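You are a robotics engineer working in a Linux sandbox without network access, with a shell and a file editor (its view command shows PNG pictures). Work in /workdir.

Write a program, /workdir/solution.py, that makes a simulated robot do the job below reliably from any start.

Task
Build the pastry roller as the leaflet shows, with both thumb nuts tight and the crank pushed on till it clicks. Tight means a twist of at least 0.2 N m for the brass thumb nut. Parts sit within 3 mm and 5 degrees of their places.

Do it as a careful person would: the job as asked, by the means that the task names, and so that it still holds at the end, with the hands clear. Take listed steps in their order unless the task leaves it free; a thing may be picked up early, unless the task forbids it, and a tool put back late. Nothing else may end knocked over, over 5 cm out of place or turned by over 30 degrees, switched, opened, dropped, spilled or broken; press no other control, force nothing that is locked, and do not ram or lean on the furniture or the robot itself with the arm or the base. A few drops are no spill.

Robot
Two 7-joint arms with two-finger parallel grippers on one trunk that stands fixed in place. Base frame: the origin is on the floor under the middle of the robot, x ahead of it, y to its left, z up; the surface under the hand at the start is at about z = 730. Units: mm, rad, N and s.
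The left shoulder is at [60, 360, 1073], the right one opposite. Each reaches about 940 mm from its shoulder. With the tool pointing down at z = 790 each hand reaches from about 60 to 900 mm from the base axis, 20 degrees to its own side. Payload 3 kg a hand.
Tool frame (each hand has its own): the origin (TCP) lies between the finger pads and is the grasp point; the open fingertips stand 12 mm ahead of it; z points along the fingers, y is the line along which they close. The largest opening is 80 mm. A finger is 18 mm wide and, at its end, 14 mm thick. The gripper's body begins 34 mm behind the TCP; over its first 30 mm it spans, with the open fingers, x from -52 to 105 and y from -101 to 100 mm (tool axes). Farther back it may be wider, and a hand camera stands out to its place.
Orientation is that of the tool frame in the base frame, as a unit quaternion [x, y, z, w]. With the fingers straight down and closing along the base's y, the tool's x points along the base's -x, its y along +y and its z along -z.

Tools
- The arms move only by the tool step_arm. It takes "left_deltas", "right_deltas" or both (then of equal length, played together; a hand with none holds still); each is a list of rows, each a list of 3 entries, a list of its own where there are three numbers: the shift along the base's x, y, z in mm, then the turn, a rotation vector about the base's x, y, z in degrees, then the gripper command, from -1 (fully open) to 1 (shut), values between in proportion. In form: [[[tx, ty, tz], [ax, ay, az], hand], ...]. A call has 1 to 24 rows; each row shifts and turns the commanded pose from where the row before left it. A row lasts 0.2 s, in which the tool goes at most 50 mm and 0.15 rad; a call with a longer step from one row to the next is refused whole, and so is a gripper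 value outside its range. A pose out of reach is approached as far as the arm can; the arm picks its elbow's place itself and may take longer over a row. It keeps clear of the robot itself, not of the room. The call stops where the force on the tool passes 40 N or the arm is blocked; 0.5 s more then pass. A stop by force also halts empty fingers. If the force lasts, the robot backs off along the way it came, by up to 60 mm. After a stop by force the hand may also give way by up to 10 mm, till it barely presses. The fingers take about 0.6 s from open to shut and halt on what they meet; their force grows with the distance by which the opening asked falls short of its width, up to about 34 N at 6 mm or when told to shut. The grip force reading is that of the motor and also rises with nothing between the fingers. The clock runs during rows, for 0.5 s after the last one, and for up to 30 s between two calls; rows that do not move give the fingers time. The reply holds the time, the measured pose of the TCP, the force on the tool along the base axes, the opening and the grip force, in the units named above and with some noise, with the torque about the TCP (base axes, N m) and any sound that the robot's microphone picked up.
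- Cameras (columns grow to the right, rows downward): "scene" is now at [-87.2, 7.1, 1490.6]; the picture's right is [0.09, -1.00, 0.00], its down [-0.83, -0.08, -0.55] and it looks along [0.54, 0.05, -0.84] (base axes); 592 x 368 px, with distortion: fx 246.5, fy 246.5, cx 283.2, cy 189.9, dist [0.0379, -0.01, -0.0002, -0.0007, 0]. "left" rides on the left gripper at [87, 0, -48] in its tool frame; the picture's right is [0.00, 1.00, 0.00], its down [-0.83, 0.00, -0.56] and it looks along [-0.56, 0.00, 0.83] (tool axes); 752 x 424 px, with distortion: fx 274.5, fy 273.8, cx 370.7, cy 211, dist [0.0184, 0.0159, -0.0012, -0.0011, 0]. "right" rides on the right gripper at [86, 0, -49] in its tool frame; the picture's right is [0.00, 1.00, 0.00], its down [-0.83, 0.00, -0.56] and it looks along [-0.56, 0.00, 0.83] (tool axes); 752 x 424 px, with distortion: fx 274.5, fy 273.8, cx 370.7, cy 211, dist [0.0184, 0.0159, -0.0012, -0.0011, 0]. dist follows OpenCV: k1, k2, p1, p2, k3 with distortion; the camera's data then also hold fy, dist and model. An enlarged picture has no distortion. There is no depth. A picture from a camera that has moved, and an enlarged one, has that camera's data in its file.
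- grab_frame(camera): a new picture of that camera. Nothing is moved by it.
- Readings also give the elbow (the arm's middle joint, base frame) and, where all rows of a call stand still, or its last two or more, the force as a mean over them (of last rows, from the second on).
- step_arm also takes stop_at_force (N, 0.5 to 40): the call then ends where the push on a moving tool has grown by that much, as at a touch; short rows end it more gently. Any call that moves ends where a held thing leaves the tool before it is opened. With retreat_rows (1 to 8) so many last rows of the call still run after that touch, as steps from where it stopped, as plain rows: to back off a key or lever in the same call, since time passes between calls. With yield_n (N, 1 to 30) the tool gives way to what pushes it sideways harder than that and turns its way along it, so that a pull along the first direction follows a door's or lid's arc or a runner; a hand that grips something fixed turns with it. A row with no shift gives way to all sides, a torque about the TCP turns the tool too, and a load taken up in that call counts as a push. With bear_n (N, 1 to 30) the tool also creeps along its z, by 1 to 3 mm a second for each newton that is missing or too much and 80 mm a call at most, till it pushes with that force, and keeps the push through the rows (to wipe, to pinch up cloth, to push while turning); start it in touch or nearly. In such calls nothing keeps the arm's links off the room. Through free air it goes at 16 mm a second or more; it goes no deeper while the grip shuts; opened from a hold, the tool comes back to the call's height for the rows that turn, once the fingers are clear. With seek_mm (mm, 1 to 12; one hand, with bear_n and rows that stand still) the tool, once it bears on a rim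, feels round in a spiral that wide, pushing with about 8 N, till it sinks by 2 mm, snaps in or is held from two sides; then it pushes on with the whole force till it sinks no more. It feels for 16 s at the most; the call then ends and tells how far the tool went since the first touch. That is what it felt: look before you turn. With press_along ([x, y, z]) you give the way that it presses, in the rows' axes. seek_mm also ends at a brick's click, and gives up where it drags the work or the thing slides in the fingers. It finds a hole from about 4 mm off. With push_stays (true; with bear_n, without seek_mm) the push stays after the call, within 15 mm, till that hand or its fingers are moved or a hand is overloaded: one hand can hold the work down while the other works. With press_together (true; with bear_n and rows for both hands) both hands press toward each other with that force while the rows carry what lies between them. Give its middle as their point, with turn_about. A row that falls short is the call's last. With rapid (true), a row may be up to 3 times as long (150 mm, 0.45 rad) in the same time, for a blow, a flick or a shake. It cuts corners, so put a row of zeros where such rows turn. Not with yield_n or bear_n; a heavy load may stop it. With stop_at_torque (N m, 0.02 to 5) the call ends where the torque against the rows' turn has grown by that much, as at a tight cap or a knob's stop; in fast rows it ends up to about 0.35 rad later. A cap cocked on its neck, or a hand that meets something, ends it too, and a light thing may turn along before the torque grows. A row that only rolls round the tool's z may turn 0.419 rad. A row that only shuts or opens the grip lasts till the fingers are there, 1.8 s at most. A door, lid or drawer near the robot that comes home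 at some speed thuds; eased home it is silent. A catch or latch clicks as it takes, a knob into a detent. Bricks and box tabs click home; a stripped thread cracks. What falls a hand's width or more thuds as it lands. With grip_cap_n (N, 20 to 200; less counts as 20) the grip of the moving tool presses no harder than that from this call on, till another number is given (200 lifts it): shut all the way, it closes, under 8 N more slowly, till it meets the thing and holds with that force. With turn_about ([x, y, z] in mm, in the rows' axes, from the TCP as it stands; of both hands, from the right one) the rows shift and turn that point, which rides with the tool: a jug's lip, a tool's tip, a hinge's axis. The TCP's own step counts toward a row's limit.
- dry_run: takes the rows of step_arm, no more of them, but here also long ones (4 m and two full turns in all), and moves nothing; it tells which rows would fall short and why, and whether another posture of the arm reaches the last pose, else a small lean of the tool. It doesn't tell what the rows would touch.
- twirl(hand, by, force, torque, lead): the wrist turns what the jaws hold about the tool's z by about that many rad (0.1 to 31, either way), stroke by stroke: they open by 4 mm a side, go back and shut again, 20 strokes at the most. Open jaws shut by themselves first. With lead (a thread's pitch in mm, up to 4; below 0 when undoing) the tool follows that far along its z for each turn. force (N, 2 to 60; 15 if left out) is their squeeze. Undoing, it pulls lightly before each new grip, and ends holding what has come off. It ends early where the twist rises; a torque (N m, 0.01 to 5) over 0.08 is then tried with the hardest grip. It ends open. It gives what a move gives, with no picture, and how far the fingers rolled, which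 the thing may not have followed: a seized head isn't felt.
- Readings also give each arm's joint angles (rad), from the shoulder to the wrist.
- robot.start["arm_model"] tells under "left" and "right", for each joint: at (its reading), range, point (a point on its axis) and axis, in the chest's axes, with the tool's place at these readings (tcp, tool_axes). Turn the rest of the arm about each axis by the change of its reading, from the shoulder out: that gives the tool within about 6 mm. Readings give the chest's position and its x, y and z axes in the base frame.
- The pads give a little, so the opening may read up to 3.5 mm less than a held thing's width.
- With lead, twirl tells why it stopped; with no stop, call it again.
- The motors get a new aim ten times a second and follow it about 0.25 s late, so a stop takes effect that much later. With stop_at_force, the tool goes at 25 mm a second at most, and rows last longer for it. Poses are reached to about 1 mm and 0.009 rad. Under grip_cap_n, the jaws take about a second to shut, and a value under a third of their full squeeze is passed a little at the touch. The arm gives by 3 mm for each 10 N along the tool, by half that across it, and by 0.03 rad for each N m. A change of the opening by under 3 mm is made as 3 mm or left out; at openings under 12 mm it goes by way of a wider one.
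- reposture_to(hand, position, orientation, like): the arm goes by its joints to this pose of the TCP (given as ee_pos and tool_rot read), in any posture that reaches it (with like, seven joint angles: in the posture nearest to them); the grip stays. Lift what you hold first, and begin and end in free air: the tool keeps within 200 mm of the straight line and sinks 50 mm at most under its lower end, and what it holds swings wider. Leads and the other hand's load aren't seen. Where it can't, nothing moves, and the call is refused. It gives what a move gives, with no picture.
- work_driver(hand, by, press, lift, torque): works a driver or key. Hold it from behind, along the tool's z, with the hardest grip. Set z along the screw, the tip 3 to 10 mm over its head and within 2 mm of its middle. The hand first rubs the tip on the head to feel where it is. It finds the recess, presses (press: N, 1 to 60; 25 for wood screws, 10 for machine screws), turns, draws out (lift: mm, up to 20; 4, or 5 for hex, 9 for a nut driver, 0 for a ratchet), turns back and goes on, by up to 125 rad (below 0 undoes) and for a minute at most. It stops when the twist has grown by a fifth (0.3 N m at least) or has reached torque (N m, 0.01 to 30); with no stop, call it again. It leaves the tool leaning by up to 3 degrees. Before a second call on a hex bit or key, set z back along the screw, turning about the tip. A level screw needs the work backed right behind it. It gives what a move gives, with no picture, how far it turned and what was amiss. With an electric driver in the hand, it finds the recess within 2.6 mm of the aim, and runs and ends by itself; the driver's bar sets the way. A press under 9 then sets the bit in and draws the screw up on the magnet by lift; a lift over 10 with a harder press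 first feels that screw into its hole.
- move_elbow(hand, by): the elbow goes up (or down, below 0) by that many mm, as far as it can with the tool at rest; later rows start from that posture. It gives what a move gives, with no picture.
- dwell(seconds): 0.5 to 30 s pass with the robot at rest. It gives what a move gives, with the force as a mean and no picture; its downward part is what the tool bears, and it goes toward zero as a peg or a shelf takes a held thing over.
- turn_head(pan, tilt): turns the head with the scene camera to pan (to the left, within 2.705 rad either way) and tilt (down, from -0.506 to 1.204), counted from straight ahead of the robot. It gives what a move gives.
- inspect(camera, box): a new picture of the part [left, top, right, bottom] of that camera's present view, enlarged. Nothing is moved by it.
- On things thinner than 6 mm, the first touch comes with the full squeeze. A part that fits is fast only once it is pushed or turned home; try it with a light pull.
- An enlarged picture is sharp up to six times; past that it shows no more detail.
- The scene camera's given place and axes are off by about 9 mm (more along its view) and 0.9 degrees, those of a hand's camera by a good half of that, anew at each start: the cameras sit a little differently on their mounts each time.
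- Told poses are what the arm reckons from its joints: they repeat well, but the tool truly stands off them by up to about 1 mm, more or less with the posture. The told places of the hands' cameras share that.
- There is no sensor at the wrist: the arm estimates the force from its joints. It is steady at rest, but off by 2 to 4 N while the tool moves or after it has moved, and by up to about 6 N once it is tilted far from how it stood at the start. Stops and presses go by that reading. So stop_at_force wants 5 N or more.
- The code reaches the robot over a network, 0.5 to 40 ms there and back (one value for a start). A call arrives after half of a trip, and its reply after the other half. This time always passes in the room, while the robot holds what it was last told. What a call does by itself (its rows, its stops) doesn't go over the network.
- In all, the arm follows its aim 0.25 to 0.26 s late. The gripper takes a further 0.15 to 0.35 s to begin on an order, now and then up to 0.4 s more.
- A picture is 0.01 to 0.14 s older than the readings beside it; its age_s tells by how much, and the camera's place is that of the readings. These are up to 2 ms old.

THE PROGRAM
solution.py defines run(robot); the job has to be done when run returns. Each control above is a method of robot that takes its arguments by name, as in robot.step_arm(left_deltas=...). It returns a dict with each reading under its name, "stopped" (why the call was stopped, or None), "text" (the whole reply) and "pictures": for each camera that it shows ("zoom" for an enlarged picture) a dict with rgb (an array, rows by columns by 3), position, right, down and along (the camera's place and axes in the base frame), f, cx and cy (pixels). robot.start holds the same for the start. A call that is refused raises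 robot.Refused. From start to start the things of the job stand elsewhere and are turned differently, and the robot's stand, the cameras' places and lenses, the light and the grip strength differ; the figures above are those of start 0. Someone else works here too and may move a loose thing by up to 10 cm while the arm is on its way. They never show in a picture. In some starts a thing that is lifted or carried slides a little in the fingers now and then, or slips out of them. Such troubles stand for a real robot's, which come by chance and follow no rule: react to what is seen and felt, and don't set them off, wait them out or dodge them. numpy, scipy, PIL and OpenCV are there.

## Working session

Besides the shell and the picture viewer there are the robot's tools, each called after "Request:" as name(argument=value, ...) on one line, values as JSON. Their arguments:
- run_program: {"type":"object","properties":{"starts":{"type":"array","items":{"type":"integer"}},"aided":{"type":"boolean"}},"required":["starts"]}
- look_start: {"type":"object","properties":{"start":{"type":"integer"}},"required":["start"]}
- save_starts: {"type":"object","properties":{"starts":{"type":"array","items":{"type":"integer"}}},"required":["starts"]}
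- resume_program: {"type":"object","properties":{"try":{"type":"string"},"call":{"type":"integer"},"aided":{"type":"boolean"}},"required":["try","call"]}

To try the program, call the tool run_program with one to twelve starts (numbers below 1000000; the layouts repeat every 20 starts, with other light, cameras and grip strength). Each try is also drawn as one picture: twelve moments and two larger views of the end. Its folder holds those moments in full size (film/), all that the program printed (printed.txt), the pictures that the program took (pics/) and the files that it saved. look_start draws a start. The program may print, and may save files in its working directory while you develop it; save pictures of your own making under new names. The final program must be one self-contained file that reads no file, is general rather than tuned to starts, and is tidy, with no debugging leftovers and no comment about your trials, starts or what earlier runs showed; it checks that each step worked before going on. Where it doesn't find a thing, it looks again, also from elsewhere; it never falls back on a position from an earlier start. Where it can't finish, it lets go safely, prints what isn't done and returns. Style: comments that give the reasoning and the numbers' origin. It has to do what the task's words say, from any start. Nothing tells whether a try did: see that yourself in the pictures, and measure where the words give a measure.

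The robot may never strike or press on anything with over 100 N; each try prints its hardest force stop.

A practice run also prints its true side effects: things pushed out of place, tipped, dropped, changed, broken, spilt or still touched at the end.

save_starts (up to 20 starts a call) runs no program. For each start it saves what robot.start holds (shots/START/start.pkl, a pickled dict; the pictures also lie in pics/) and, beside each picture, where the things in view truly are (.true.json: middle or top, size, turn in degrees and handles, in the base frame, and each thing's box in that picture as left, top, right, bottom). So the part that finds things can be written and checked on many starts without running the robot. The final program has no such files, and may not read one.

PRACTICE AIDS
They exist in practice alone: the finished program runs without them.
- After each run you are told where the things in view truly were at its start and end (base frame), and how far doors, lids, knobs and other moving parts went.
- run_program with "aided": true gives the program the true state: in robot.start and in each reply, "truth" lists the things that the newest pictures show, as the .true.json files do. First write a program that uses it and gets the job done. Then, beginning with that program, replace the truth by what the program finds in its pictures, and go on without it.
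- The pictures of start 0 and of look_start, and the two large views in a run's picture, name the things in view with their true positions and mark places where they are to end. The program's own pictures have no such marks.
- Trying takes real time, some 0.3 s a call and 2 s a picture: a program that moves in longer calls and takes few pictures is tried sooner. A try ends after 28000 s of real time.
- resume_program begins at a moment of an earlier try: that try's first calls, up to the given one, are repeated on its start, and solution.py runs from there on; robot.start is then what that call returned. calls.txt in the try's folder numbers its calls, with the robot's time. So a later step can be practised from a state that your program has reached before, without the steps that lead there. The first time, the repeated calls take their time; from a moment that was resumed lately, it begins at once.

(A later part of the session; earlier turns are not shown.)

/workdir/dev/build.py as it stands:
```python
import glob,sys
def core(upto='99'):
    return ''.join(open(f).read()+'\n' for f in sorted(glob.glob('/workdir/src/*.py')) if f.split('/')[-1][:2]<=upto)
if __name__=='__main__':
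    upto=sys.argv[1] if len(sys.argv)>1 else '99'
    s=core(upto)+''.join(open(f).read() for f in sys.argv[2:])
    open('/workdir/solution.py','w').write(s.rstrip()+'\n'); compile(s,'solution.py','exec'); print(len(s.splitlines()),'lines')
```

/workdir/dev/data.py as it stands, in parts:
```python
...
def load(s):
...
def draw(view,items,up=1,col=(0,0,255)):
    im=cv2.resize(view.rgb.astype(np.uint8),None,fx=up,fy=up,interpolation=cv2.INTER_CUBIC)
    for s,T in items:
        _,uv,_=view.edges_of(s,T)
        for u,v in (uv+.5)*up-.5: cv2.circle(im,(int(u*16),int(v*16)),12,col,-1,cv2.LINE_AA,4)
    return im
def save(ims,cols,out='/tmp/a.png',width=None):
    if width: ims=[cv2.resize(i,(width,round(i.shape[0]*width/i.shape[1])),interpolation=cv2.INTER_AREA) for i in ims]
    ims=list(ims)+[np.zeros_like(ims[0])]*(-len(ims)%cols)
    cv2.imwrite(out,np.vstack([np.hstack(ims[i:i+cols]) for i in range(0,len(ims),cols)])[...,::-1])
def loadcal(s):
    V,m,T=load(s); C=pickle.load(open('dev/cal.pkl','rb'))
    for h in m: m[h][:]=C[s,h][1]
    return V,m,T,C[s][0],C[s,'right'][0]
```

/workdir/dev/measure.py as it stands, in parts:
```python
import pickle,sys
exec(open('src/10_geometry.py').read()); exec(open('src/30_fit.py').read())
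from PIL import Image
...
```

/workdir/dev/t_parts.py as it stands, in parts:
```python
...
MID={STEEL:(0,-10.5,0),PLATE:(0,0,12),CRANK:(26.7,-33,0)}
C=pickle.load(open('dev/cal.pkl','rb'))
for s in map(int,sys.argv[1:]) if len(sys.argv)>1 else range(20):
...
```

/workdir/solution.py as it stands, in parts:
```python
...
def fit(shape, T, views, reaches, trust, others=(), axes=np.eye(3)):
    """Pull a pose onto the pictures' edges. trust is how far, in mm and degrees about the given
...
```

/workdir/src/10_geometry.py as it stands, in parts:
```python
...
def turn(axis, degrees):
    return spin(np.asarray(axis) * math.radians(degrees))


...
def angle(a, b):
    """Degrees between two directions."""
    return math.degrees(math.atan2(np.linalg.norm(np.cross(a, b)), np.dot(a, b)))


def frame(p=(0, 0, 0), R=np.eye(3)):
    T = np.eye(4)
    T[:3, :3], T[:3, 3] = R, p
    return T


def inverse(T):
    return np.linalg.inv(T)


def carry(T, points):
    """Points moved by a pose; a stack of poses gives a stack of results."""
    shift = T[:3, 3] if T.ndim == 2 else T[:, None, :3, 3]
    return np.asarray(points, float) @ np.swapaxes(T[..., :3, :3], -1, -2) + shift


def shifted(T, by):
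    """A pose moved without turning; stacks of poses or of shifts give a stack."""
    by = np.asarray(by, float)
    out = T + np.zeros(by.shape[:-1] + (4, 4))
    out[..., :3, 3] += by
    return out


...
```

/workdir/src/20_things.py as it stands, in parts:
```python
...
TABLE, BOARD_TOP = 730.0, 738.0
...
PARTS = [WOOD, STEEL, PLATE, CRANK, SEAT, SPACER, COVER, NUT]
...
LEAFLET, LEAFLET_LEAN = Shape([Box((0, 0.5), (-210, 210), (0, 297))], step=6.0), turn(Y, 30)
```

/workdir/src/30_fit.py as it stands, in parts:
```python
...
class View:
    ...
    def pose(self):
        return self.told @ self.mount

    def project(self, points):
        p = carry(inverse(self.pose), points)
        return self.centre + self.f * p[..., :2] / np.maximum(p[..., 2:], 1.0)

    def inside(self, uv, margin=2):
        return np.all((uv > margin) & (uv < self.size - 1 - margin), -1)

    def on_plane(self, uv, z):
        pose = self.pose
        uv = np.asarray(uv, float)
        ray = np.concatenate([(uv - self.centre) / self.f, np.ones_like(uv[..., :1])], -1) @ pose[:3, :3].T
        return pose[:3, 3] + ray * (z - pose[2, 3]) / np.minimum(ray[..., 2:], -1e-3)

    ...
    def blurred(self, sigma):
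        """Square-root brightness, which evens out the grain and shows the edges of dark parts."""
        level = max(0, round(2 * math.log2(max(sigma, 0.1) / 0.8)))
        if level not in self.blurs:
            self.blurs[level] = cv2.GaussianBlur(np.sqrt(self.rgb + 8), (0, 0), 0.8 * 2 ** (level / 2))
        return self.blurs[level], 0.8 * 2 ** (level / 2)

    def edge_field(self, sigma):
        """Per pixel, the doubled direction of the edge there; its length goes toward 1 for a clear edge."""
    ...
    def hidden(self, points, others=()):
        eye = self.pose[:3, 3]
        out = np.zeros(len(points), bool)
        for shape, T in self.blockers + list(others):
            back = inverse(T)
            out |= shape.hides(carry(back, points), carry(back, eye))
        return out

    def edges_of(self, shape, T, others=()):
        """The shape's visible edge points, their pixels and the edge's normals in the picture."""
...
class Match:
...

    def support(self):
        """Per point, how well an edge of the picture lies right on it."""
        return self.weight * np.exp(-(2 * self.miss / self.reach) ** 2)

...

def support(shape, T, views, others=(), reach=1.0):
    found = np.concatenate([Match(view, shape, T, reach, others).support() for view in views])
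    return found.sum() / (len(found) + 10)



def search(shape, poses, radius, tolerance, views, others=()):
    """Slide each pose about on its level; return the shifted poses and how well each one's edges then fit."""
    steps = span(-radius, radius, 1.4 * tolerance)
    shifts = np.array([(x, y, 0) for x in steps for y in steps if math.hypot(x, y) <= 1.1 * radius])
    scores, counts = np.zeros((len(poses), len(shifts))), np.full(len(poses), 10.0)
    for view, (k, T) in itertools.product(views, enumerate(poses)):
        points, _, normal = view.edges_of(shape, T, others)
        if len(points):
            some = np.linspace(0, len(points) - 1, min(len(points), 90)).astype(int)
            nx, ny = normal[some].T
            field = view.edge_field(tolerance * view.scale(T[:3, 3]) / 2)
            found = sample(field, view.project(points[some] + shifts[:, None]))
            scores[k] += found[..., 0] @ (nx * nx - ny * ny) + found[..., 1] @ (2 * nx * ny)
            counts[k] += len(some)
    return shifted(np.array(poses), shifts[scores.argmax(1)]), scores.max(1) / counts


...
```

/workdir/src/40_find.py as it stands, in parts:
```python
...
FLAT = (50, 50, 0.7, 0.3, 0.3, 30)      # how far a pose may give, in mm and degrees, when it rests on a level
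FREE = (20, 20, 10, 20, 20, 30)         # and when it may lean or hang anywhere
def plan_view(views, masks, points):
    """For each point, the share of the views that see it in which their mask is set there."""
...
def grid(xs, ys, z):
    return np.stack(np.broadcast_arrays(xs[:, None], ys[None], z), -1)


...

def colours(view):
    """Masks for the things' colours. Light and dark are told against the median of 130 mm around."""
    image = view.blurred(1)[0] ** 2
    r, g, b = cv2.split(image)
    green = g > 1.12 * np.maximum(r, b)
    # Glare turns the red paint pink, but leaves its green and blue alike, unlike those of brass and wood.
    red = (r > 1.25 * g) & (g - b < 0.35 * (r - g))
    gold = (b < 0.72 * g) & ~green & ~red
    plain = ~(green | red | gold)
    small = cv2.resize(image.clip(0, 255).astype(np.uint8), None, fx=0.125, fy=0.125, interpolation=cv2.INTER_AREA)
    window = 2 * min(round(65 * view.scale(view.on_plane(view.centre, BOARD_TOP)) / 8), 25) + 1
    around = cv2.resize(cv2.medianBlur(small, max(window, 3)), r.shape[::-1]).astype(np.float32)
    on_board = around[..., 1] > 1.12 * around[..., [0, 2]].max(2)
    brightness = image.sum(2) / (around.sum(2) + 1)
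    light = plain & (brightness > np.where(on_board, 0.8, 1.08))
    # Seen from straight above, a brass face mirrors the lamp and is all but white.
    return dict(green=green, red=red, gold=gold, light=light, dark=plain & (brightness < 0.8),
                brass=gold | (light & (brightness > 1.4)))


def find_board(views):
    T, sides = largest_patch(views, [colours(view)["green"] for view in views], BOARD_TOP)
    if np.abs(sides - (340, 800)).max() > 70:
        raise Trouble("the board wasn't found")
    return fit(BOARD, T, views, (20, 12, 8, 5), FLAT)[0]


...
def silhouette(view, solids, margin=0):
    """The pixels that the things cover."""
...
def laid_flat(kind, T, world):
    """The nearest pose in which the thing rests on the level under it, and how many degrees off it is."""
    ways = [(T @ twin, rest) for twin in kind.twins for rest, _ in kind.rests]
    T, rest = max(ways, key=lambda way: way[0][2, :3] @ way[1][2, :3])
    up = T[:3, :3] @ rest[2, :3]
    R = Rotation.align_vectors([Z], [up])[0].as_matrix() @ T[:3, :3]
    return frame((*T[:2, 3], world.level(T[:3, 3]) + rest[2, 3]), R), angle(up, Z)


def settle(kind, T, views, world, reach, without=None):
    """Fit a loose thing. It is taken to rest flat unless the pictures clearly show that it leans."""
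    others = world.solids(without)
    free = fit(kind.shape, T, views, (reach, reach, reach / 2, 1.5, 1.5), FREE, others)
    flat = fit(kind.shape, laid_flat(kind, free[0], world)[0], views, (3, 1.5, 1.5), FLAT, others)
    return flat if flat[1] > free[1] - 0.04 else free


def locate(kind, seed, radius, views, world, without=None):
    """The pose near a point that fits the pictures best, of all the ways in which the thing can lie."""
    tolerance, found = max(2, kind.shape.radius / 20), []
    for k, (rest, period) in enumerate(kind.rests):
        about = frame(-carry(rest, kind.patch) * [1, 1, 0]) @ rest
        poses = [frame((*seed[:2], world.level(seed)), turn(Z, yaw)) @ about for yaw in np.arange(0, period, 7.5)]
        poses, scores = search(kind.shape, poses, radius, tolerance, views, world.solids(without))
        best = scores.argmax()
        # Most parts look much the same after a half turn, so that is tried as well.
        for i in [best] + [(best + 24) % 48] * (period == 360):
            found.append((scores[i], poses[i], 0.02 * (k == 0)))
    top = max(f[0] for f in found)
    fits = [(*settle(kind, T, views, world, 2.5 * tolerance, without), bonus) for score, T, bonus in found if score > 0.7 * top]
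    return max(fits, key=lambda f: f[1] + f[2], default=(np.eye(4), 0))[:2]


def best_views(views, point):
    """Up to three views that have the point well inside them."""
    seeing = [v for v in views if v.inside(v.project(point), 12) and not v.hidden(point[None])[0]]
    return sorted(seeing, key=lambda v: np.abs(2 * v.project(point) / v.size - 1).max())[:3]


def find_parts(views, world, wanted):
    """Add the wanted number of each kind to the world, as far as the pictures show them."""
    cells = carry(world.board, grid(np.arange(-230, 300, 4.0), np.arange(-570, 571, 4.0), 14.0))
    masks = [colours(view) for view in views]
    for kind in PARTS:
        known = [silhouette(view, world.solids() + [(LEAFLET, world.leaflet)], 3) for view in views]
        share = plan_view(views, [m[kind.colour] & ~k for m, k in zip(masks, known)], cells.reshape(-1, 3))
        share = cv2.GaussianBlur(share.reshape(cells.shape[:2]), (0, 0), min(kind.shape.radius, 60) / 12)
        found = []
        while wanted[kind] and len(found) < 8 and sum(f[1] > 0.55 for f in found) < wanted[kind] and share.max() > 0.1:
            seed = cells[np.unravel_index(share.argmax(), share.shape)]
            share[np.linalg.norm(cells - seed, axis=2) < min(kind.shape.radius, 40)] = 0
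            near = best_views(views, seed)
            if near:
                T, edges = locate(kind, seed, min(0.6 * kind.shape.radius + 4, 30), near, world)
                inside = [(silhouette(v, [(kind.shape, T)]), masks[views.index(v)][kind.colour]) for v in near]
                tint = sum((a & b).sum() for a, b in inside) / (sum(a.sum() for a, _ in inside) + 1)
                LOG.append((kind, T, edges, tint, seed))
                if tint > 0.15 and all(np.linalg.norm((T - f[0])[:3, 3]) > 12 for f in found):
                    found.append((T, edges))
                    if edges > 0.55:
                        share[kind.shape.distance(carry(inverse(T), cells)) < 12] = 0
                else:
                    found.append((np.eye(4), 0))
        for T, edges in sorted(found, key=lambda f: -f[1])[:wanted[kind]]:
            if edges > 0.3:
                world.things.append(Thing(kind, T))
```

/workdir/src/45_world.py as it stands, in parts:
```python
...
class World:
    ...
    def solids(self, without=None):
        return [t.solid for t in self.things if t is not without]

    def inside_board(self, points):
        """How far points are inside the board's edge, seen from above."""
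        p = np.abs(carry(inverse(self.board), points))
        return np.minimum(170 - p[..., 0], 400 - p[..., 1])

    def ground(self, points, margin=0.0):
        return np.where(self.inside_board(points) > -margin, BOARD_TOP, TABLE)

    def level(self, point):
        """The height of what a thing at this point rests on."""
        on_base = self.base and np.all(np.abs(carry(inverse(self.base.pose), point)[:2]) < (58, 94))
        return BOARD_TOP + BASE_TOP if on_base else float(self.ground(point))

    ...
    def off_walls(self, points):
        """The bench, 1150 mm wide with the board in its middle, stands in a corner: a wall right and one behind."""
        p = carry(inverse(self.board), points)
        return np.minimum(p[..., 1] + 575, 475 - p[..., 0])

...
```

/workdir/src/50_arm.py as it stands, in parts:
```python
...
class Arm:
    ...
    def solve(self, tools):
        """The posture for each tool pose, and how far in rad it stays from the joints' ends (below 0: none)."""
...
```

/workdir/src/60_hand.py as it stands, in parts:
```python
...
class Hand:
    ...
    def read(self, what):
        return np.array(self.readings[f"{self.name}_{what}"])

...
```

View /tmp/a.png

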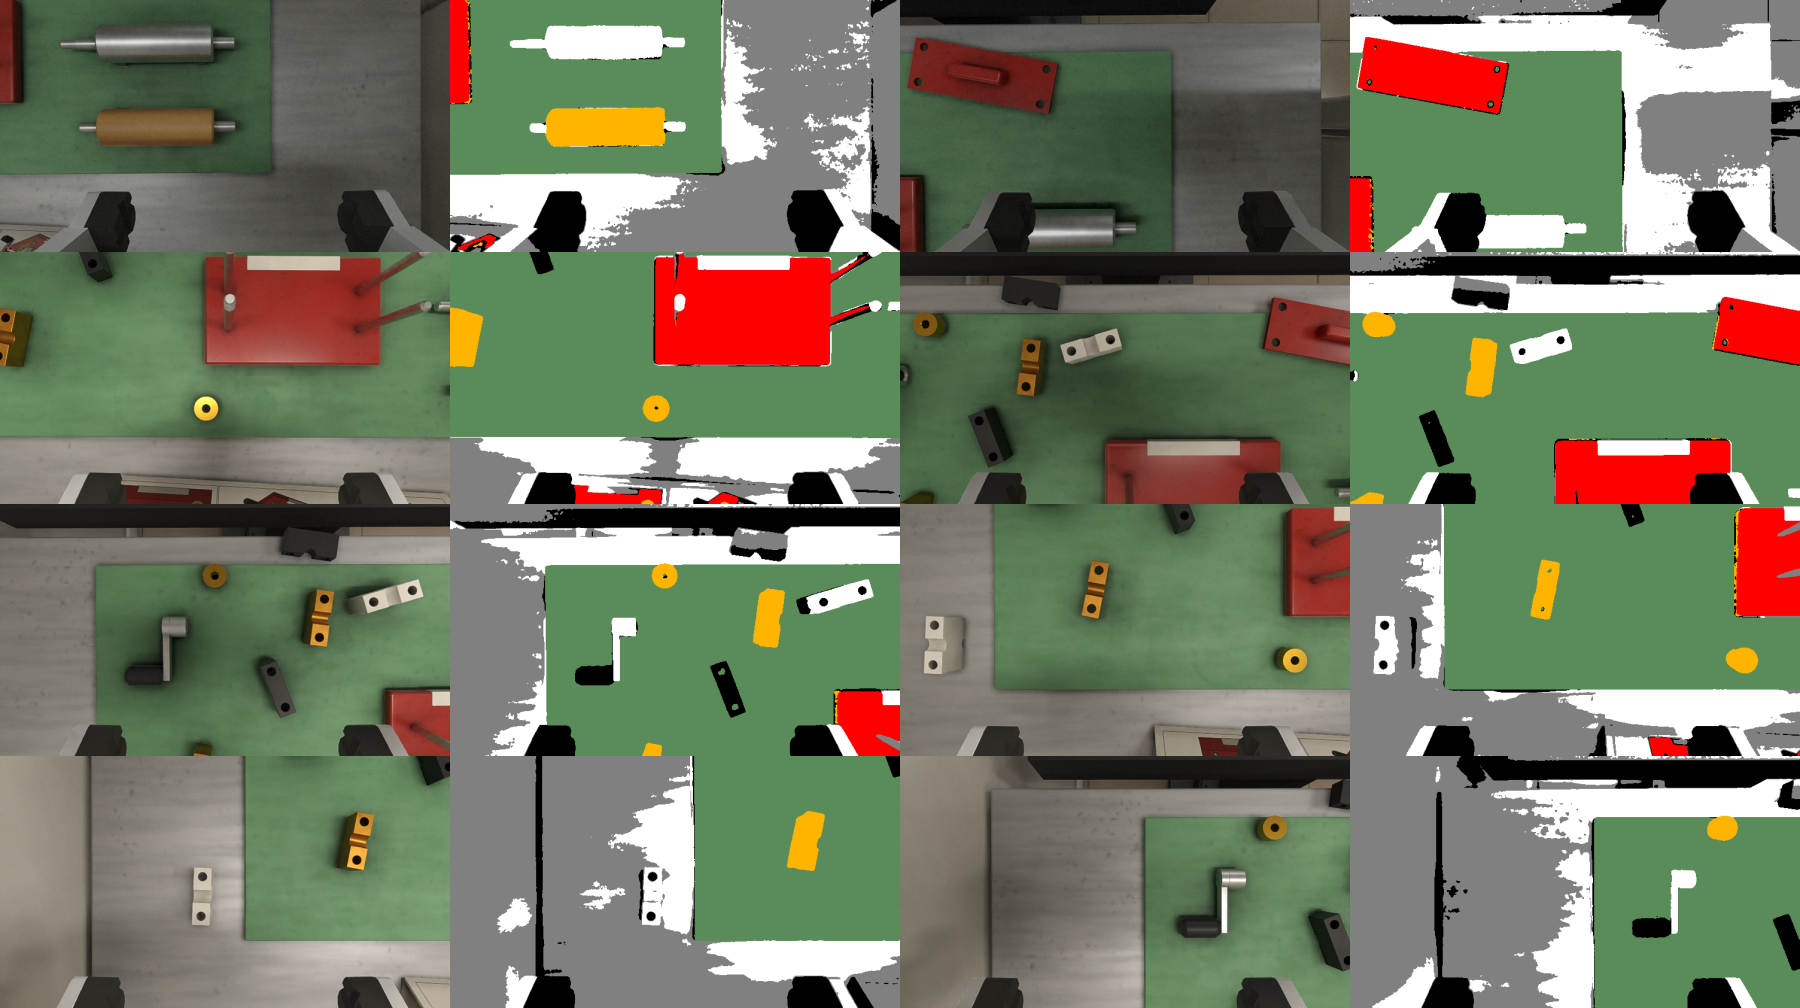

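```bash
cd /workdir && python - <<'E'
s=open('src/40_find.py').read()
i=s.index('def colours'); j=s.index('def find_board')
s=s[:i]+'''def colours(view):
    """Masks for the things' colours; light and dark are told against the board."""
    r, g, b = cv2.split(view.blurred(1)[0] ** 2)
    green = g > 1.12 * np.maximum(r, b)
    # Glare turns the red paint pink, but leaves its green and blue alike, unlike those of brass and wood.
    red = (r > 1.25 * g) & (g - b < 0.35 * (r - g))
    gold = (b < 0.72 * g) & ~green & ~red
    plain, grey = ~(green | red | gold), r + g + b
    grey /= np.median(grey[green] if green.mean() > 0.05 else grey)
    # Seen from straight above, a brass face mirrors the lamp and is all but white.
    return dict(green=green, red=red, gold=gold, brass=gold | (plain & (grey > 1.35)),
                light=plain & (grey > 0.8), dark=plain & (grey < 0.8))


def could_be_part(view, world):
    """Pixels over the board, and those of the steel bench, itself light or dark, near edges of several directions."""
    scale = view.scale(view.on_plane(view.centre, BOARD_TOP))
    field = view.edge_field(0.8 * scale)
    field = cv2.resize(np.dstack([field, np.linalg.norm(field, axis=2)]), None, fx=0.25, fy=0.25, interpolation=cv2.INTER_AREA)
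    field = cv2.GaussianBlur(field, (0, 0), 2 * scale)
    busy = cv2.resize(field[..., 2] - np.hypot(field[..., 0], field[..., 1]), tuple(view.size)) > 0.07
    points = view.on_plane(grid(*map(np.arange, view.size), 0)[..., :2].swapaxes(0, 1), BOARD_TOP)
    return (world.inside_board(points) > 2) | (busy & (world.inside_bench(points) > 0))


'''+s[j:]
i=s.index('def settle'); j=s.index('def locate')
s=s[:i]+'''def settle(kind, T, views, world, reach, without=None):
    """Fit a loose thing. It rests flat, or else leans, unless the pictures clearly show that it doesn't."""
    others = world.solids(without)
    free, edges = fit(kind.shape, T, views, (reach, reach, reach / 2, 1.5), FREE, others)
    flat, flat_edges = fit(kind.shape, laid_flat(kind, free, world), views, (3, 1.5, 1.5), FLAT, others)
    # Depth is what pictures tell worst, so a leaning thing is slid along the line of sight till it touches.
    skin = carry(free, kind.shape.skin)
    sight = np.mean([view.pose[:3, 3] for view in views], 0) - free[:3, 3]
    leaning = shifted(free, sight / sight[2] * (world.ground(skin, -2) - skin[:, 2]).max())
    leaning, leaning_edges = fit(kind.shape, leaning, views, (2, 1.5), (20, 20, 0.5, 5, 5, 30), others)
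    return max((flat, flat_edges), (leaning, leaning_edges - 0.04), (free, edges - 0.2), key=lambda f: f[1])


'''+s[j:]
s=s.replace('''    """The nearest pose in which the thing rests on the level under it, and how many degrees off it is."""''','''    """The nearest pose in which the thing rests on the level under it."""''').replace("world.level(T[:3, 3]) + rest[2, 3]), R), angle(up, Z)","world.level(T[:3, 3]) + rest[2, 3]), R)")
s=s.replace('''    masks = [colours(view) for view in views]
    for kind in PARTS:
        known = [silhouette(view, world.solids() + [(LEAFLET, world.leaflet)], 3) for view in views]
        share = plan_view(views, [m[kind.colour] & ~k for m, k in zip(masks, known)], cells.reshape(-1, 3))
''','''    masks, room = [colours(view) for view in views], [could_be_part(view, world) for view in views]
    for kind in PARTS:
        known = [silhouette(view, world.solids() + view.blockers + [(LEAFLET, world.leaflet)], 5) for view in views]
        share = plan_view(views, [m[kind.colour] & r & ~k for m, r, k in zip(masks, room, known)], cells.reshape(-1, 3))
''').replace("tint > 0.15","tint > 0.3").replace("np.arange(-230, 300, 4.0)","np.arange(-210, 300, 4.0)")
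open('src/40_find.py','w').write(s)
s=open('src/45_world.py').read()
s=s.replace('''    def ground(self''','''    def inside_bench(self, points):
        """The same for the bench, 1150 mm wide with the board in its middle and 35 mm from its front."""
        p = carry(inverse(self.board), points)
        return np.minimum(p[..., 0] + 205, 575 - np.abs(p[..., 1]))

    def ground(self''').replace('''"""The bench, 1150 mm wide with the board in its middle, stands in a corner: a wall right and one behind."""''','''"""The bench stands in a corner, with one wall at its right and one behind it."""''')
open('src/45_world.py','w').write(s)
E
export OMP_NUM_THREADS=1; python dev/t_parts.py 0 9 12 & python dev/t_parts.py 16 19 10; wait
```

```text
0 12 13s [] good (0.62, 0.79, 'steel') (0.63, 0.38, 'crank') bad 2 [(0.39, 0.15, 'crank'), (0.27, 0.15, 'crank')]
16 12 16s [] good (0.48, 0.75, 'steel') (0.67, 0.43, 'crank') bad 7 [(0.41, 1.0, 'steel'), (0.29, 1.0, 'white')]
19 12 15s ['bronze [-1. -0.  1.] tilt 5/0'] good (0.56, 0.74, 'steel') (0.62, 0.46, 'crank') bad 4 [(0.51, 0.94, 'top p'), (0.19, 0.29, 'crank')]
9 12 20s ['thumb  [ 3.  0. -3.] tilt 0/90'] good (0.5, 0.84, 'thumb') (0.61, 0.38, 'crank') bad 14 [(0.44, 0.52, 'thumb'), (0.4, 0.8, 'thumb')]
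10 12 19s [] good (0.53, 0.8, 'steel') (0.68, 0.46, 'crank') bad 9 [(0.42, 0.38, 'steel'), (0.27, 0.65, 'steel')]
12 12 18s [] good (0.29, 0.94, 'white') (0.64, 0.42, 'crank') bad 8 [(0.41, 1.0, 'white'), (0.38, 0.9, 'crank')]
```

```bash
cd /workdir && export OMP_NUM_THREADS=1; python dev/t_parts.py 1 2 3 4 5 6 7 & python dev/t_parts.py 8 11 13 14 15 17 18; wait
```

```text
8 12 13s [] good (0.6, 0.74, 'steel') (0.61, 0.49, 'crank') bad 1 [(0.08, 0.66, 'steel')]
1 12 17s ['crank [-3.  0. -0.] tilt 0/90'] good (0.5, 0.83, 'white') (0.62, 0.46, 'crank') bad 9 [(0.37, 0.93, 'white'), (0.35, 0.99, 'steel')]
2 12 14s [] good (0.59, 0.78, 'steel') (0.63, 0.42, 'crank') bad 1 [(0.22, 0.5, 'crank')]
11 12 23s ['steel  [-212.  324.   -8.] tilt 0/90'] good (0.43, 0.8, 'steel') (0.51, 0.41, 'crank') bad 15 [(0.54, 0.96, 'steel'), (0.54, 0.96, 'steel')]
3 12 23s [] good (0.52, 0.74, 'steel') (0.65, 0.44, 'crank') bad 15 [(0.39, 0.98, 'white'), (0.35, 1.0, 'white')]
13 12 21s ['crank [-2. -2.  3.] tilt 13/90'] good (0.36, 0.72, 'steel') (0.53, 0.44, 'crank') bad 15 [(0.41, 0.16, 'steel'), (0.29, 0.23, 'steel')]
4 12 15s [] good (0.47, 0.79, 'steel') (0.65, 0.45, 'crank') bad 6 [(0.37, 0.7, 'steel'), (0.22, 0.23, 'steel')]
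14 12 16s ['steel  [-212.  322.   -8.] tilt 0/90'] good (0.41, 0.7, 'steel') (0.69, 0.39, 'crank') bad 7 [(0.54, 0.95, 'steel'), (0.27, 0.8, 'steel')]
5 12 21s ['crank [ 0. -2.  4.] tilt 17/90', 'bronze [-1. -2.  2.] tilt 180/0'] good (0.4, 0.7, 'steel') (0.45, 0.46, 'crank') bad 15 [(0.47, 0.94, 'steel'), (0.42, 0.91, 'crank')]
15 12 27s ['white  [-1. -0.  0.] tilt 4/0', 'black  [ 74. 578.   8.] tilt 90/0'] good (0.34, 0.64, 'black') (0.65, 0.41, 'crank') bad 18 [(0.62, 0.98, 'black'), (0.48, 0.45, 'black')]
6 12 16s [] good (0.56, 0.78, 'black') (0.65, 0.39, 'crank') bad 6 [(0.58, 0.08, 'white'), (0.36, 0.85, 'white')]
17 12 16s ['steel  [-191.  323.   -8.] tilt 0/90', 'white  [ 1. -3. -0.] tilt 0/0', 'black  [ 1. -3. -2.] tilt 0/0', 'thumb  [ 0. -3. -1.] tilt 0/0'] good (0.58, 0.85, 'white') (0.6, 0.38, 'crank') bad 7 [(0.64, 0.98, 'steel'), (0.46, 0.69, 'white')]
7 12 15s [] good (0.56, 0.63, 'black') (0.64, 0.42, 'crank') bad 7 [(0.35, 0.28, 'crank'), (0.27, 1.0, 'white')]
18 12 28s ['steel  [-212.  322.   -8.] tilt 0/90', 'bronze [1. 0. 1.] tilt 180/0', 'thumb  [ 4. -0. -3.] tilt 180/90'] good (0.48, 0.71, 'steel') (0.59, 0.56, 'crank') bad 15 [(0.52, 0.68, 'steel'), (0.49, 0.11, 'bronz')]
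```

```bash
cd /workdir && cat > dev/t_show.py <<'E'
exec(open('dev/data.py').read())
ims=[]
for a in sys.argv[1:]:
    s,k=a.split(':'); s=int(s); K=globals()[k]
    V,m,T,B,A=loadcal(s); W=[(PARTS[i],P) for i,P in pickle.load(open(f'/tmp/world{s}.pkl','rb'))]
    for kk,P in W:
        if kk is K and (P[2,2]<0.995 or K.count==1):
            for v in best_views(V['survey'],P[:3,3]):
                uv=v.project(P[:3,3]); r=int(1.2*K.shape.radius*v.scale(P[:3,3]))
                for it in ([],[(K.shape,P)]):
                    im=cv2.getRectSubPix(draw(v,it,3),(6*r,6*r),tuple(map(float,uv*3+1)))
                    ims.append(cv2.resize(im,(260,260),interpolation=cv2.INTER_AREA))
save(ims,6)
E
python dev/t_show.py 5:SEAT 18:SEAT 9:NUT 18:NUT 5:CRANK 13:CRANK 13:STEEL
```

```text
(no output)
```

View /tmp/a.png

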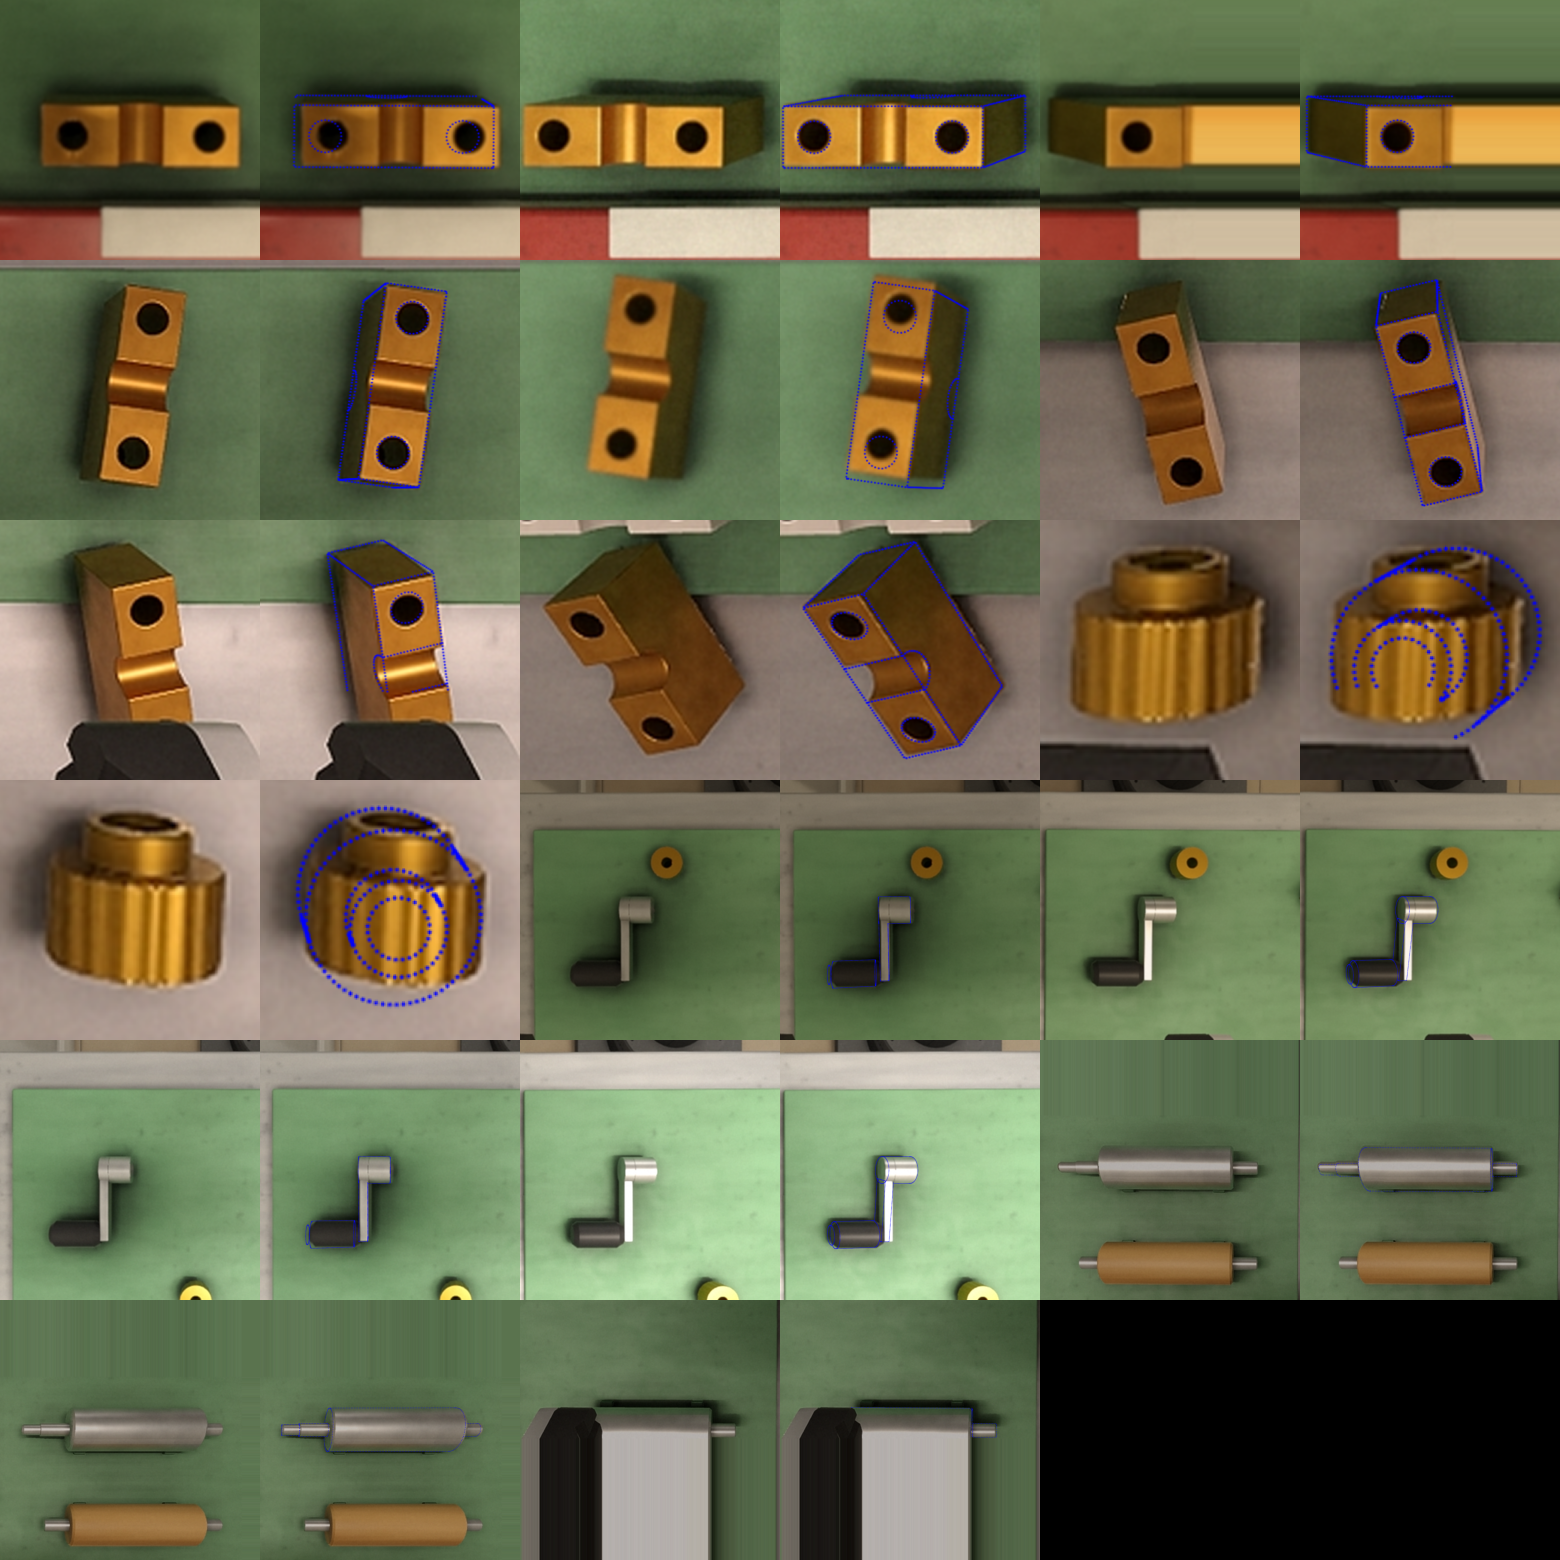

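```bash
cd /workdir && python - <<'E'
s=open('src/30_fit.py').read()
i=s.index('def support'); j=s.index('def search')
i=s.index('def support(shape')
s=s[:i]+'''def support(shape, T, views, others=(), reach=1.5):
    """The share of the edges that are there. Those of the worst direction count for half,
    as a long straight edge or a ribbed surface answers for one direction of any shape."""
    found, wanted = 0.0, 15.0
    for match in (Match(view, shape, T, reach, others) for view in views):
        n, there = match.normal, match.support()
        worst = np.linalg.eigvals(np.linalg.solve(n.T @ n + 2 * np.eye(2), (n.T * there) @ n)).real.min()
        found += (there.sum() + worst * len(n)) / 2
        wanted += len(n)
    return found / wanted


'''+s[j:]
open('src/30_fit.py','w').write(s)
s=open('src/40_find.py').read()
i=s.index('def best_views'); j=s.index('def find_parts')
s=s[:i]+'''def best_views(views, point):
    """Up to three views that have the point well inside them; all of one hand, as the arms disagree by some 2 mm."""
    seeing = [v for v in views if v.inside(v.project(point), 12) and not v.hidden(point[None])[0]]
    seeing.sort(key=lambda v: np.abs(2 * v.project(point) / v.size - 1).max())
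    return [v for v in seeing if v.mount is seeing[0].mount][:3]


'''+s[j:]
s=s.replace("np.arange(-210, 300, 4.0), np.arange(-570, 571, 4.0)","np.arange(-204, 300, 4.0), np.arange(-548, 549, 4.0)")
s=s.replace("if tint > 0.3 and","if tint > 0.3 and world.inside_bench(T[:3, 3]) > 0 and")
s=s.replace("    top = max(f[0] for f in found)\n","    top = max(f[0] for f in found)\n").replace("if score > 0.7 * top]","if score > 0.6 * top]\n    if VERB: print(kind.name,[round(f[0],2) for f in found],[(round(f[1],2),round(angle(f[0][:3,2],Z))) for f in fits])")
open('src/40_find.py','w').write(s)
s=open('dev/t_parts.py').read()
s=s.replace("C=pickle","import os; VERB=os.environ.get('V')\nC=pickle")
open('dev/t_parts.py','w').write(s)
E
export OMP_NUM_THREADS=1; V=1 python dev/t_parts.py 9 18 | grep -v "^steel\|^crank\|^white\|^top\|^wood" > /tmp/o1 & python dev/t_parts.py 5 13 15 17; wait; cat /tmp/o1
```

```text
5 12 18s [] good (0.45, 0.72, 'steel') (0.57, 0.46, 'crank') bad 12 [(0.31, 0.01, 'top p'), (0.27, 0.64, 'top p')]
13 12 19s [] good (0.39, 0.89, 'woode') (0.59, 0.43, 'crank') bad 14 [(0.22, 0.7, 'steel'), (0.2, 0.26, 'crank')]
15 12 16s [] good (0.32, 0.71, 'steel') (0.61, 0.41, 'crank') bad 7 [(0.23, 0.61, 'crank'), (0.2, 0.15, 'steel')]
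17 12 16s ['white  [ 2. -3.  0.] tilt 3/0', 'black  [ 1. -3. -2.] tilt 0/0', 'thumb  [ 0. -3. -1.] tilt 0/0'] good (0.43, 0.73, 'steel') (0.55, 0.38, 'crank') bad 9 [(0.2, 0.35, 'crank'), (0.17, 0.18, 'steel')]
bronze seat block [np.float64(0.43), np.float64(0.43), np.float64(0.4), np.float64(0.32), np.float64(0.32), np.float64(0.45)] [(np.float64(0.38), 8), (np.float64(0.36), 90), (np.float64(0.35), 90), (np.float64(0.35), 90), (np.float64(0.29), 90), (np.float64(0.39), 180)]
bronze seat block [np.float64(0.64), np.float64(0.44), np.float64(0.4), np.float64(0.28), np.float64(0.25), np.float64(0.69)] [(np.float64(0.73), 0), (np.float64(0.25), 90), (np.float64(0.7), 180)]
bronze seat block [np.float64(0.17), np.float64(0.21), np.float64(0.2), np.float64(0.21), np.float64(0.17), np.float64(0.19)] [(np.float64(0.19), 0), (np.float64(0.21), 90), (np.float64(0.22), 90), (np.float64(0.22), 90), (np.float64(0.23), 90), (np.float64(0.24), 180)]
bronze seat block [np.float64(0.16), np.float64(0.29), np.float64(0.28), np.float64(0.22), np.float64(0.2), np.float64(0.15)] [(np.float64(0.25), 90), (np.float64(0.26), 103), (np.float64(0.19), 90), (np.float64(0.17), 90)]
bronze seat block [np.float64(0.25), np.float64(0.31), np.float64(0.27), np.float64(0.31), np.float64(0.29), np.float64(0.26)] [(np.float64(0.25), 0), (np.float64(0.33), 90), (np.float64(0.34), 90), (np.float64(0.32), 90), (np.float64(0.34), 90), (np.float64(0.35), 180)]
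bronze seat block [np.float64(0.19), np.float64(0.24), np.float64(0.22), np.float64(0.3), np.float64(0.25), np.float64(0.24)] [(np.float64(0.23), 7), (np.float64(0.17), 92), (np.float64(0.18), 90), (np.float64(0.33), 90), (np.float64(0.31), 90), (np.float64(0.21), 180)]
bronze seat block [np.float64(0.26), np.float64(0.24), np.float64(0.22), np.float64(0.24), np.float64(0.22), np.float64(0.26)] [(np.float64(0.35), 0), (np.float64(0.17), 90), (np.float64(0.17), 90), (np.float64(0.28), 90), (np.float64(0.25), 90), (np.float64(0.31), 180)]
bronze seat block [np.float64(0.26), np.float64(0.33), np.float64(0.32), np.float64(0.3), np.float64(0.27), np.float64(0.31)] [(np.float64(0.36), 0), (np.float64(0.23), 90), (np.float64(0.23), 90), (np.float64(0.27), 92), (np.float64(0.26), 90), (np.float64(0.32), 180)]
black cover block [np.float64(0.45), np.float64(0.41), np.float64(0.39), np.float64(0.32), np.float64(0.32), np.float64(0.36)] [(np.float64(0.71), 18), (np.float64(0.37), 94), (np.float64(0.37), 86), (np.float64(0.21), 90), (np.float64(0.19), 90), (np.float64(0.61), 162)]
black cover block [np.float64(0.63), np.float64(0.4), np.float64(0.39), np.float64(0.21), np.float64(0.19), np.float64(0.52)] [(np.float64(0.74), 0), (np.float64(0.32), 90), (np.float64(0.31), 90), (np.float64(0.6), 180)]
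thumb nut [np.float64(0.66), np.float64(0.36), np.float64(0.28), np.float64(0.54)] [(np.float64(0.7), 0), (np.float64(0.42), 180)]
thumb nut [np.float64(0.56), np.float64(0.38), np.float64(0.27), np.float64(0.44)] [(np.float64(0.47), 11), (np.float64(0.47), 90), (np.float64(0.48), 180)]
thumb nut [np.float64(0.08), np.float64(0.1), np.float64(0.07), np.float64(0.09)] [(np.float64(0.07), 0), (np.float64(0.07), 90), (np.float64(0.12), 67), (np.float64(0.08), 180)]
thumb nut [np.float64(0.15), np.float64(0.24), np.float64(0.17), np.float64(0.14)] [(np.float64(0.13), 0), (np.float64(0.23), 102), (np.float64(0.15), 90)]
thumb nut [np.float64(0.43), np.float64(0.31), np.float64(0.18), np.float64(0.32)] [(np.float64(0.46), 0), (np.float64(0.43), 90), (np.float64(0.42), 180)]
thumb nut [np.float64(0.39), np.float64(0.3), np.float64(0.17), np.float64(0.4)] [(np.float64(0.45), 17), (np.float64(0.42), 83), (np.float64(0.47), 168)]
thumb nut [np.float64(0.32), np.float64(0.23), np.float64(0.19), np.float64(0.18)] [(np.float64(0.43), 0), (np.float64(0.28), 80)]
thumb nut [np.float64(0.06), np.float64(0.14), np.float64(0.07), np.float64(0.04)] [(np.float64(0.2), 79)]
9 12 33s ['bronze [ 2. -1.  1.] tilt 8/16', 'thumb  [ 2.  0. -2.] tilt 11/90'] good (0.35, 0.88, 'bronz') (0.59, 0.38, 'crank') bad 18 [(0.36, 0.74, 'bronz'), (0.35, 0.62, 'bronz')]
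bronze seat block [np.float64(0.36), np.float64(0.28), np.float64(0.28), np.float64(0.26), np.float64(0.25), np.float64(0.37)] [(np.float64(0.62), 12), (np.float64(0.3), 90), (np.float64(0.28), 90), (np.float64(0.23), 92), (np.float64(0.22), 90), (np.float64(0.56), 169)]
bronze seat block [np.float64(0.58), np.float64(0.52), np.float64(0.43), np.float64(0.34), np.float64(0.34), np.float64(0.59)] [(np.float64(0.73), 0), (np.float64(0.39), 90), (np.float64(0.4), 90), (np.float64(0.68), 180)]
black cover block [np.float64(0.53), np.float64(0.46), np.float64(0.39), np.float64(0.3), np.float64(0.29), np.float64(0.47)] [(np.float64(0.75), 0), (np.float64(0.37), 90), (np.float64(0.37), 79), (np.float64(0.63), 180)]
black cover block [np.float64(0.57), np.float64(0.38), np.float64(0.38), np.float64(0.18), np.float64(0.16), np.float64(0.5)] [(np.float64(0.67), 0), (np.float64(0.27), 92), (np.float64(0.28), 84), (np.float64(0.57), 180)]
thumb nut [np.float64(0.75), np.float64(0.31), np.float64(0.28), np.float64(0.58)] [(np.float64(0.65), 0), (np.float64(0.28), 180)]
thumb nut [np.float64(0.5), np.float64(0.4), np.float64(0.29), np.float64(0.45)] [(np.float64(0.47), 0), (np.float64(0.63), 90), (np.float64(0.52), 180)]
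18 12 17s [] good (0.3, 0.68, 'steel') (0.62, 0.55, 'crank') bad 9 [(0.23, 0.81, 'crank'), (0.19, 0.36, 'crank')]
```

```bash
cd /workdir && python - <<'E'
s=open('src/40_find.py').read()
i=s.index('def locate'); j=s.index('def best_views')
s=s[:i]+'''def locate(kind, seed, radius, views, world, without=None):
    """The pose near a point that fits the pictures best, of all the ways in which the thing can lie."""
    tolerance, others, found = max(2, kind.shape.radius / 20), world.solids(without), []
    rests = [(shifted(rest, world.level(seed) * Z), period) for rest, period in kind.rests]
    if abs(world.inside_board(seed)) < min(kind.shape.radius, 35):
        # A 58 mm block that has tipped over the board's 8 mm edge leans by 9 to 18 degrees.
        rests += [(shifted(frame(R=turn(X, 14)) @ rest, BOARD_TOP * Z), 360) for rest, _ in kind.rests[:2]]
    for rest, period in rests:
        about = frame(-carry(rest, kind.patch) * [1, 1, 0]) @ rest
        poses = [frame((*seed[:2], 0), turn(Z, yaw)) @ about for yaw in np.arange(0, period, 7.5)]
        poses, scores = search(kind.shape, poses, radius, tolerance, views, others)
        # Most parts look much the same after a half turn, so that is tried as well.
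        found += [(scores[k], poses[k]) for k in [scores.argmax()] + [(scores.argmax() + 24) % 48] * (period == 360)]
    found.sort(key=lambda f: -f[0])
    fits = [settle(kind, T, views, world, 2.5 * tolerance, without) for score, T in found[:7] if score > 0.5 * found[0][0]]

    def explained(fitted):
        """A pose that accounts for more edges wins, such as that with the notch where it is seen."""
        return (fitted[1] - 0.25) * sum(len(view.edges_of(kind.shape, fitted[0], others)[0]) for view in views)

    if VERB: print(kind.name,[round(float(f[0]),2) for f in found],[(round(float(f[1]),2),round(explained(f)),round(angle(f[0][:3,2],Z))) for f in fits])
    return max(fits, key=explained, default=(np.eye(4), 0))


'''+s[j:]
s=s.replace("f[1] > 0.55","f[1] > 0.45").replace("edges > 0.55","edges > 0.45").replace("if edges > 0.3:","if edges > 0.25:")
open('src/40_find.py','w').write(s)
E
export OMP_NUM_THREADS=1; python dev/t_parts.py 0 1 2 3 4 5 6 7 8 9 > /tmp/o1 & python dev/t_parts.py 10 11 12 13 14 15 16 17 18 19; wait; cat /tmp/o1
```

```text
10 12 25s [] good (0.41, 0.88, 'thumb') (0.55, 0.46, 'crank') bad 5 [(0.26, 0.62, 'thumb'), (0.16, 1.0, 'white')]
11 12 26s [] good (0.41, 0.8, 'steel') (0.6, 0.41, 'crank') bad 8 [(0.23, 0.52, 'crank'), (0.2, 0.3, 'crank')]
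12 12 24s [] good (0.46, 0.73, 'steel') (0.58, 0.42, 'crank') bad 4 [(0.22, 0.9, 'crank'), (0.22, 0.87, 'crank')]
13 12 25s [] good (0.41, 0.74, 'steel') (0.59, 0.43, 'crank') bad 9 [(0.22, 0.7, 'steel'), (0.2, 0.26, 'crank')]
14 12 18s [] good (0.5, 0.75, 'steel') (0.65, 0.39, 'crank') bad 4 [(0.25, 0.87, 'steel'), (0.23, 0.11, 'crank')]
15 12 17s [] good (0.48, 0.77, 'steel') (0.61, 0.41, 'crank') bad 2 [(0.23, 0.61, 'crank'), (0.16, 0.17, 'crank')]
16 12 22s [] good (0.42, 0.82, 'steel') (0.62, 0.43, 'crank') bad 7 [(0.25, 0.67, 'steel'), (0.2, 0.15, 'crank')]
17 12 19s ['white  [ 2. -3.  0.] tilt 3/0', 'black  [ 1. -3. -2.] tilt 0/0', 'thumb  [ 0. -3. -1.] tilt 0/0'] good (0.43, 0.73, 'steel') (0.55, 0.38, 'crank') bad 6 [(0.17, 0.18, 'steel'), (0.14, 0.91, 'steel')]
18 12 21s [] good (0.49, 0.72, 'steel') (0.62, 0.55, 'crank') bad 3 [(0.23, 0.81, 'crank'), (0.19, 0.36, 'crank')]
19 12 25s ['top pl [ -1.   3. -10.] tilt 0/14'] good (0.36, 0.93, 'top p') (0.54, 0.46, 'crank') bad 7 [(0.4, 0.94, 'top p'), (0.29, 0.02, 'top p')]
0 12 20s [] good (0.54, 0.79, 'steel') (0.56, 0.38, 'crank') bad 2 [(0.21, 0.15, 'crank'), (0.15, 0.16, 'crank')]
1 12 20s ['crank [-3.  0. -0.] tilt 0/90', 'thumb  [-2.  0.  0.] tilt 4/0'] good (0.52, 0.78, 'steel') (0.57, 0.46, 'crank') bad 2 [(0.17, 0.17, 'crank'), (0.14, 0.21, 'crank')]
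2 12 20s ['black  [-3. -1.  1.] tilt 0/0'] good (0.47, 0.77, 'steel') (0.58, 0.42, 'crank') bad 2 [(0.18, 0.65, 'crank'), (0.14, 0.28, 'crank')]
3 12 24s ['crank [-1. -2.  4.] tilt 11/90'] good (0.51, 0.75, 'steel') (0.52, 0.44, 'crank') bad 7 [(0.27, 0.33, 'crank'), (0.24, 0.36, 'steel')]
4 12 21s ['crank [-1. -0.  5.] tilt 12/90'] good (0.42, 0.79, 'steel') (0.48, 0.44, 'crank') bad 6 [(0.2, 0.63, 'steel'), (0.14, 0.61, 'steel')]
5 12 17s ['top pl [ 0. -1.  3.] tilt 2/0'] good (0.46, 0.75, 'steel') (0.57, 0.46, 'crank') bad 2 [(0.19, 0.18, 'crank'), (0.16, 0.24, 'crank')]
6 12 27s [] good (0.49, 0.75, 'steel') (0.59, 0.38, 'crank') bad 5 [(0.29, 0.96, 'white'), (0.22, 0.68, 'crank')]
7 12 25s [] good (0.43, 0.69, 'steel') (0.55, 0.42, 'crank') bad 11 [(0.2, 0.27, 'crank'), (0.18, 0.69, 'white')]
8 12 21s [] good (0.53, 0.74, 'steel') (0.61, 0.49, 'crank') bad 2 [(0.2, 0.16, 'crank'), (0.16, 0.19, 'crank')]
9 12 23s ['thumb  [ 4. -1. -3.] tilt 180/90'] good (0.48, 0.83, 'thumb') (0.59, 0.38, 'crank') bad 5 [(0.23, 0.67, 'crank'), (0.21, 0.9, 'crank')]
```

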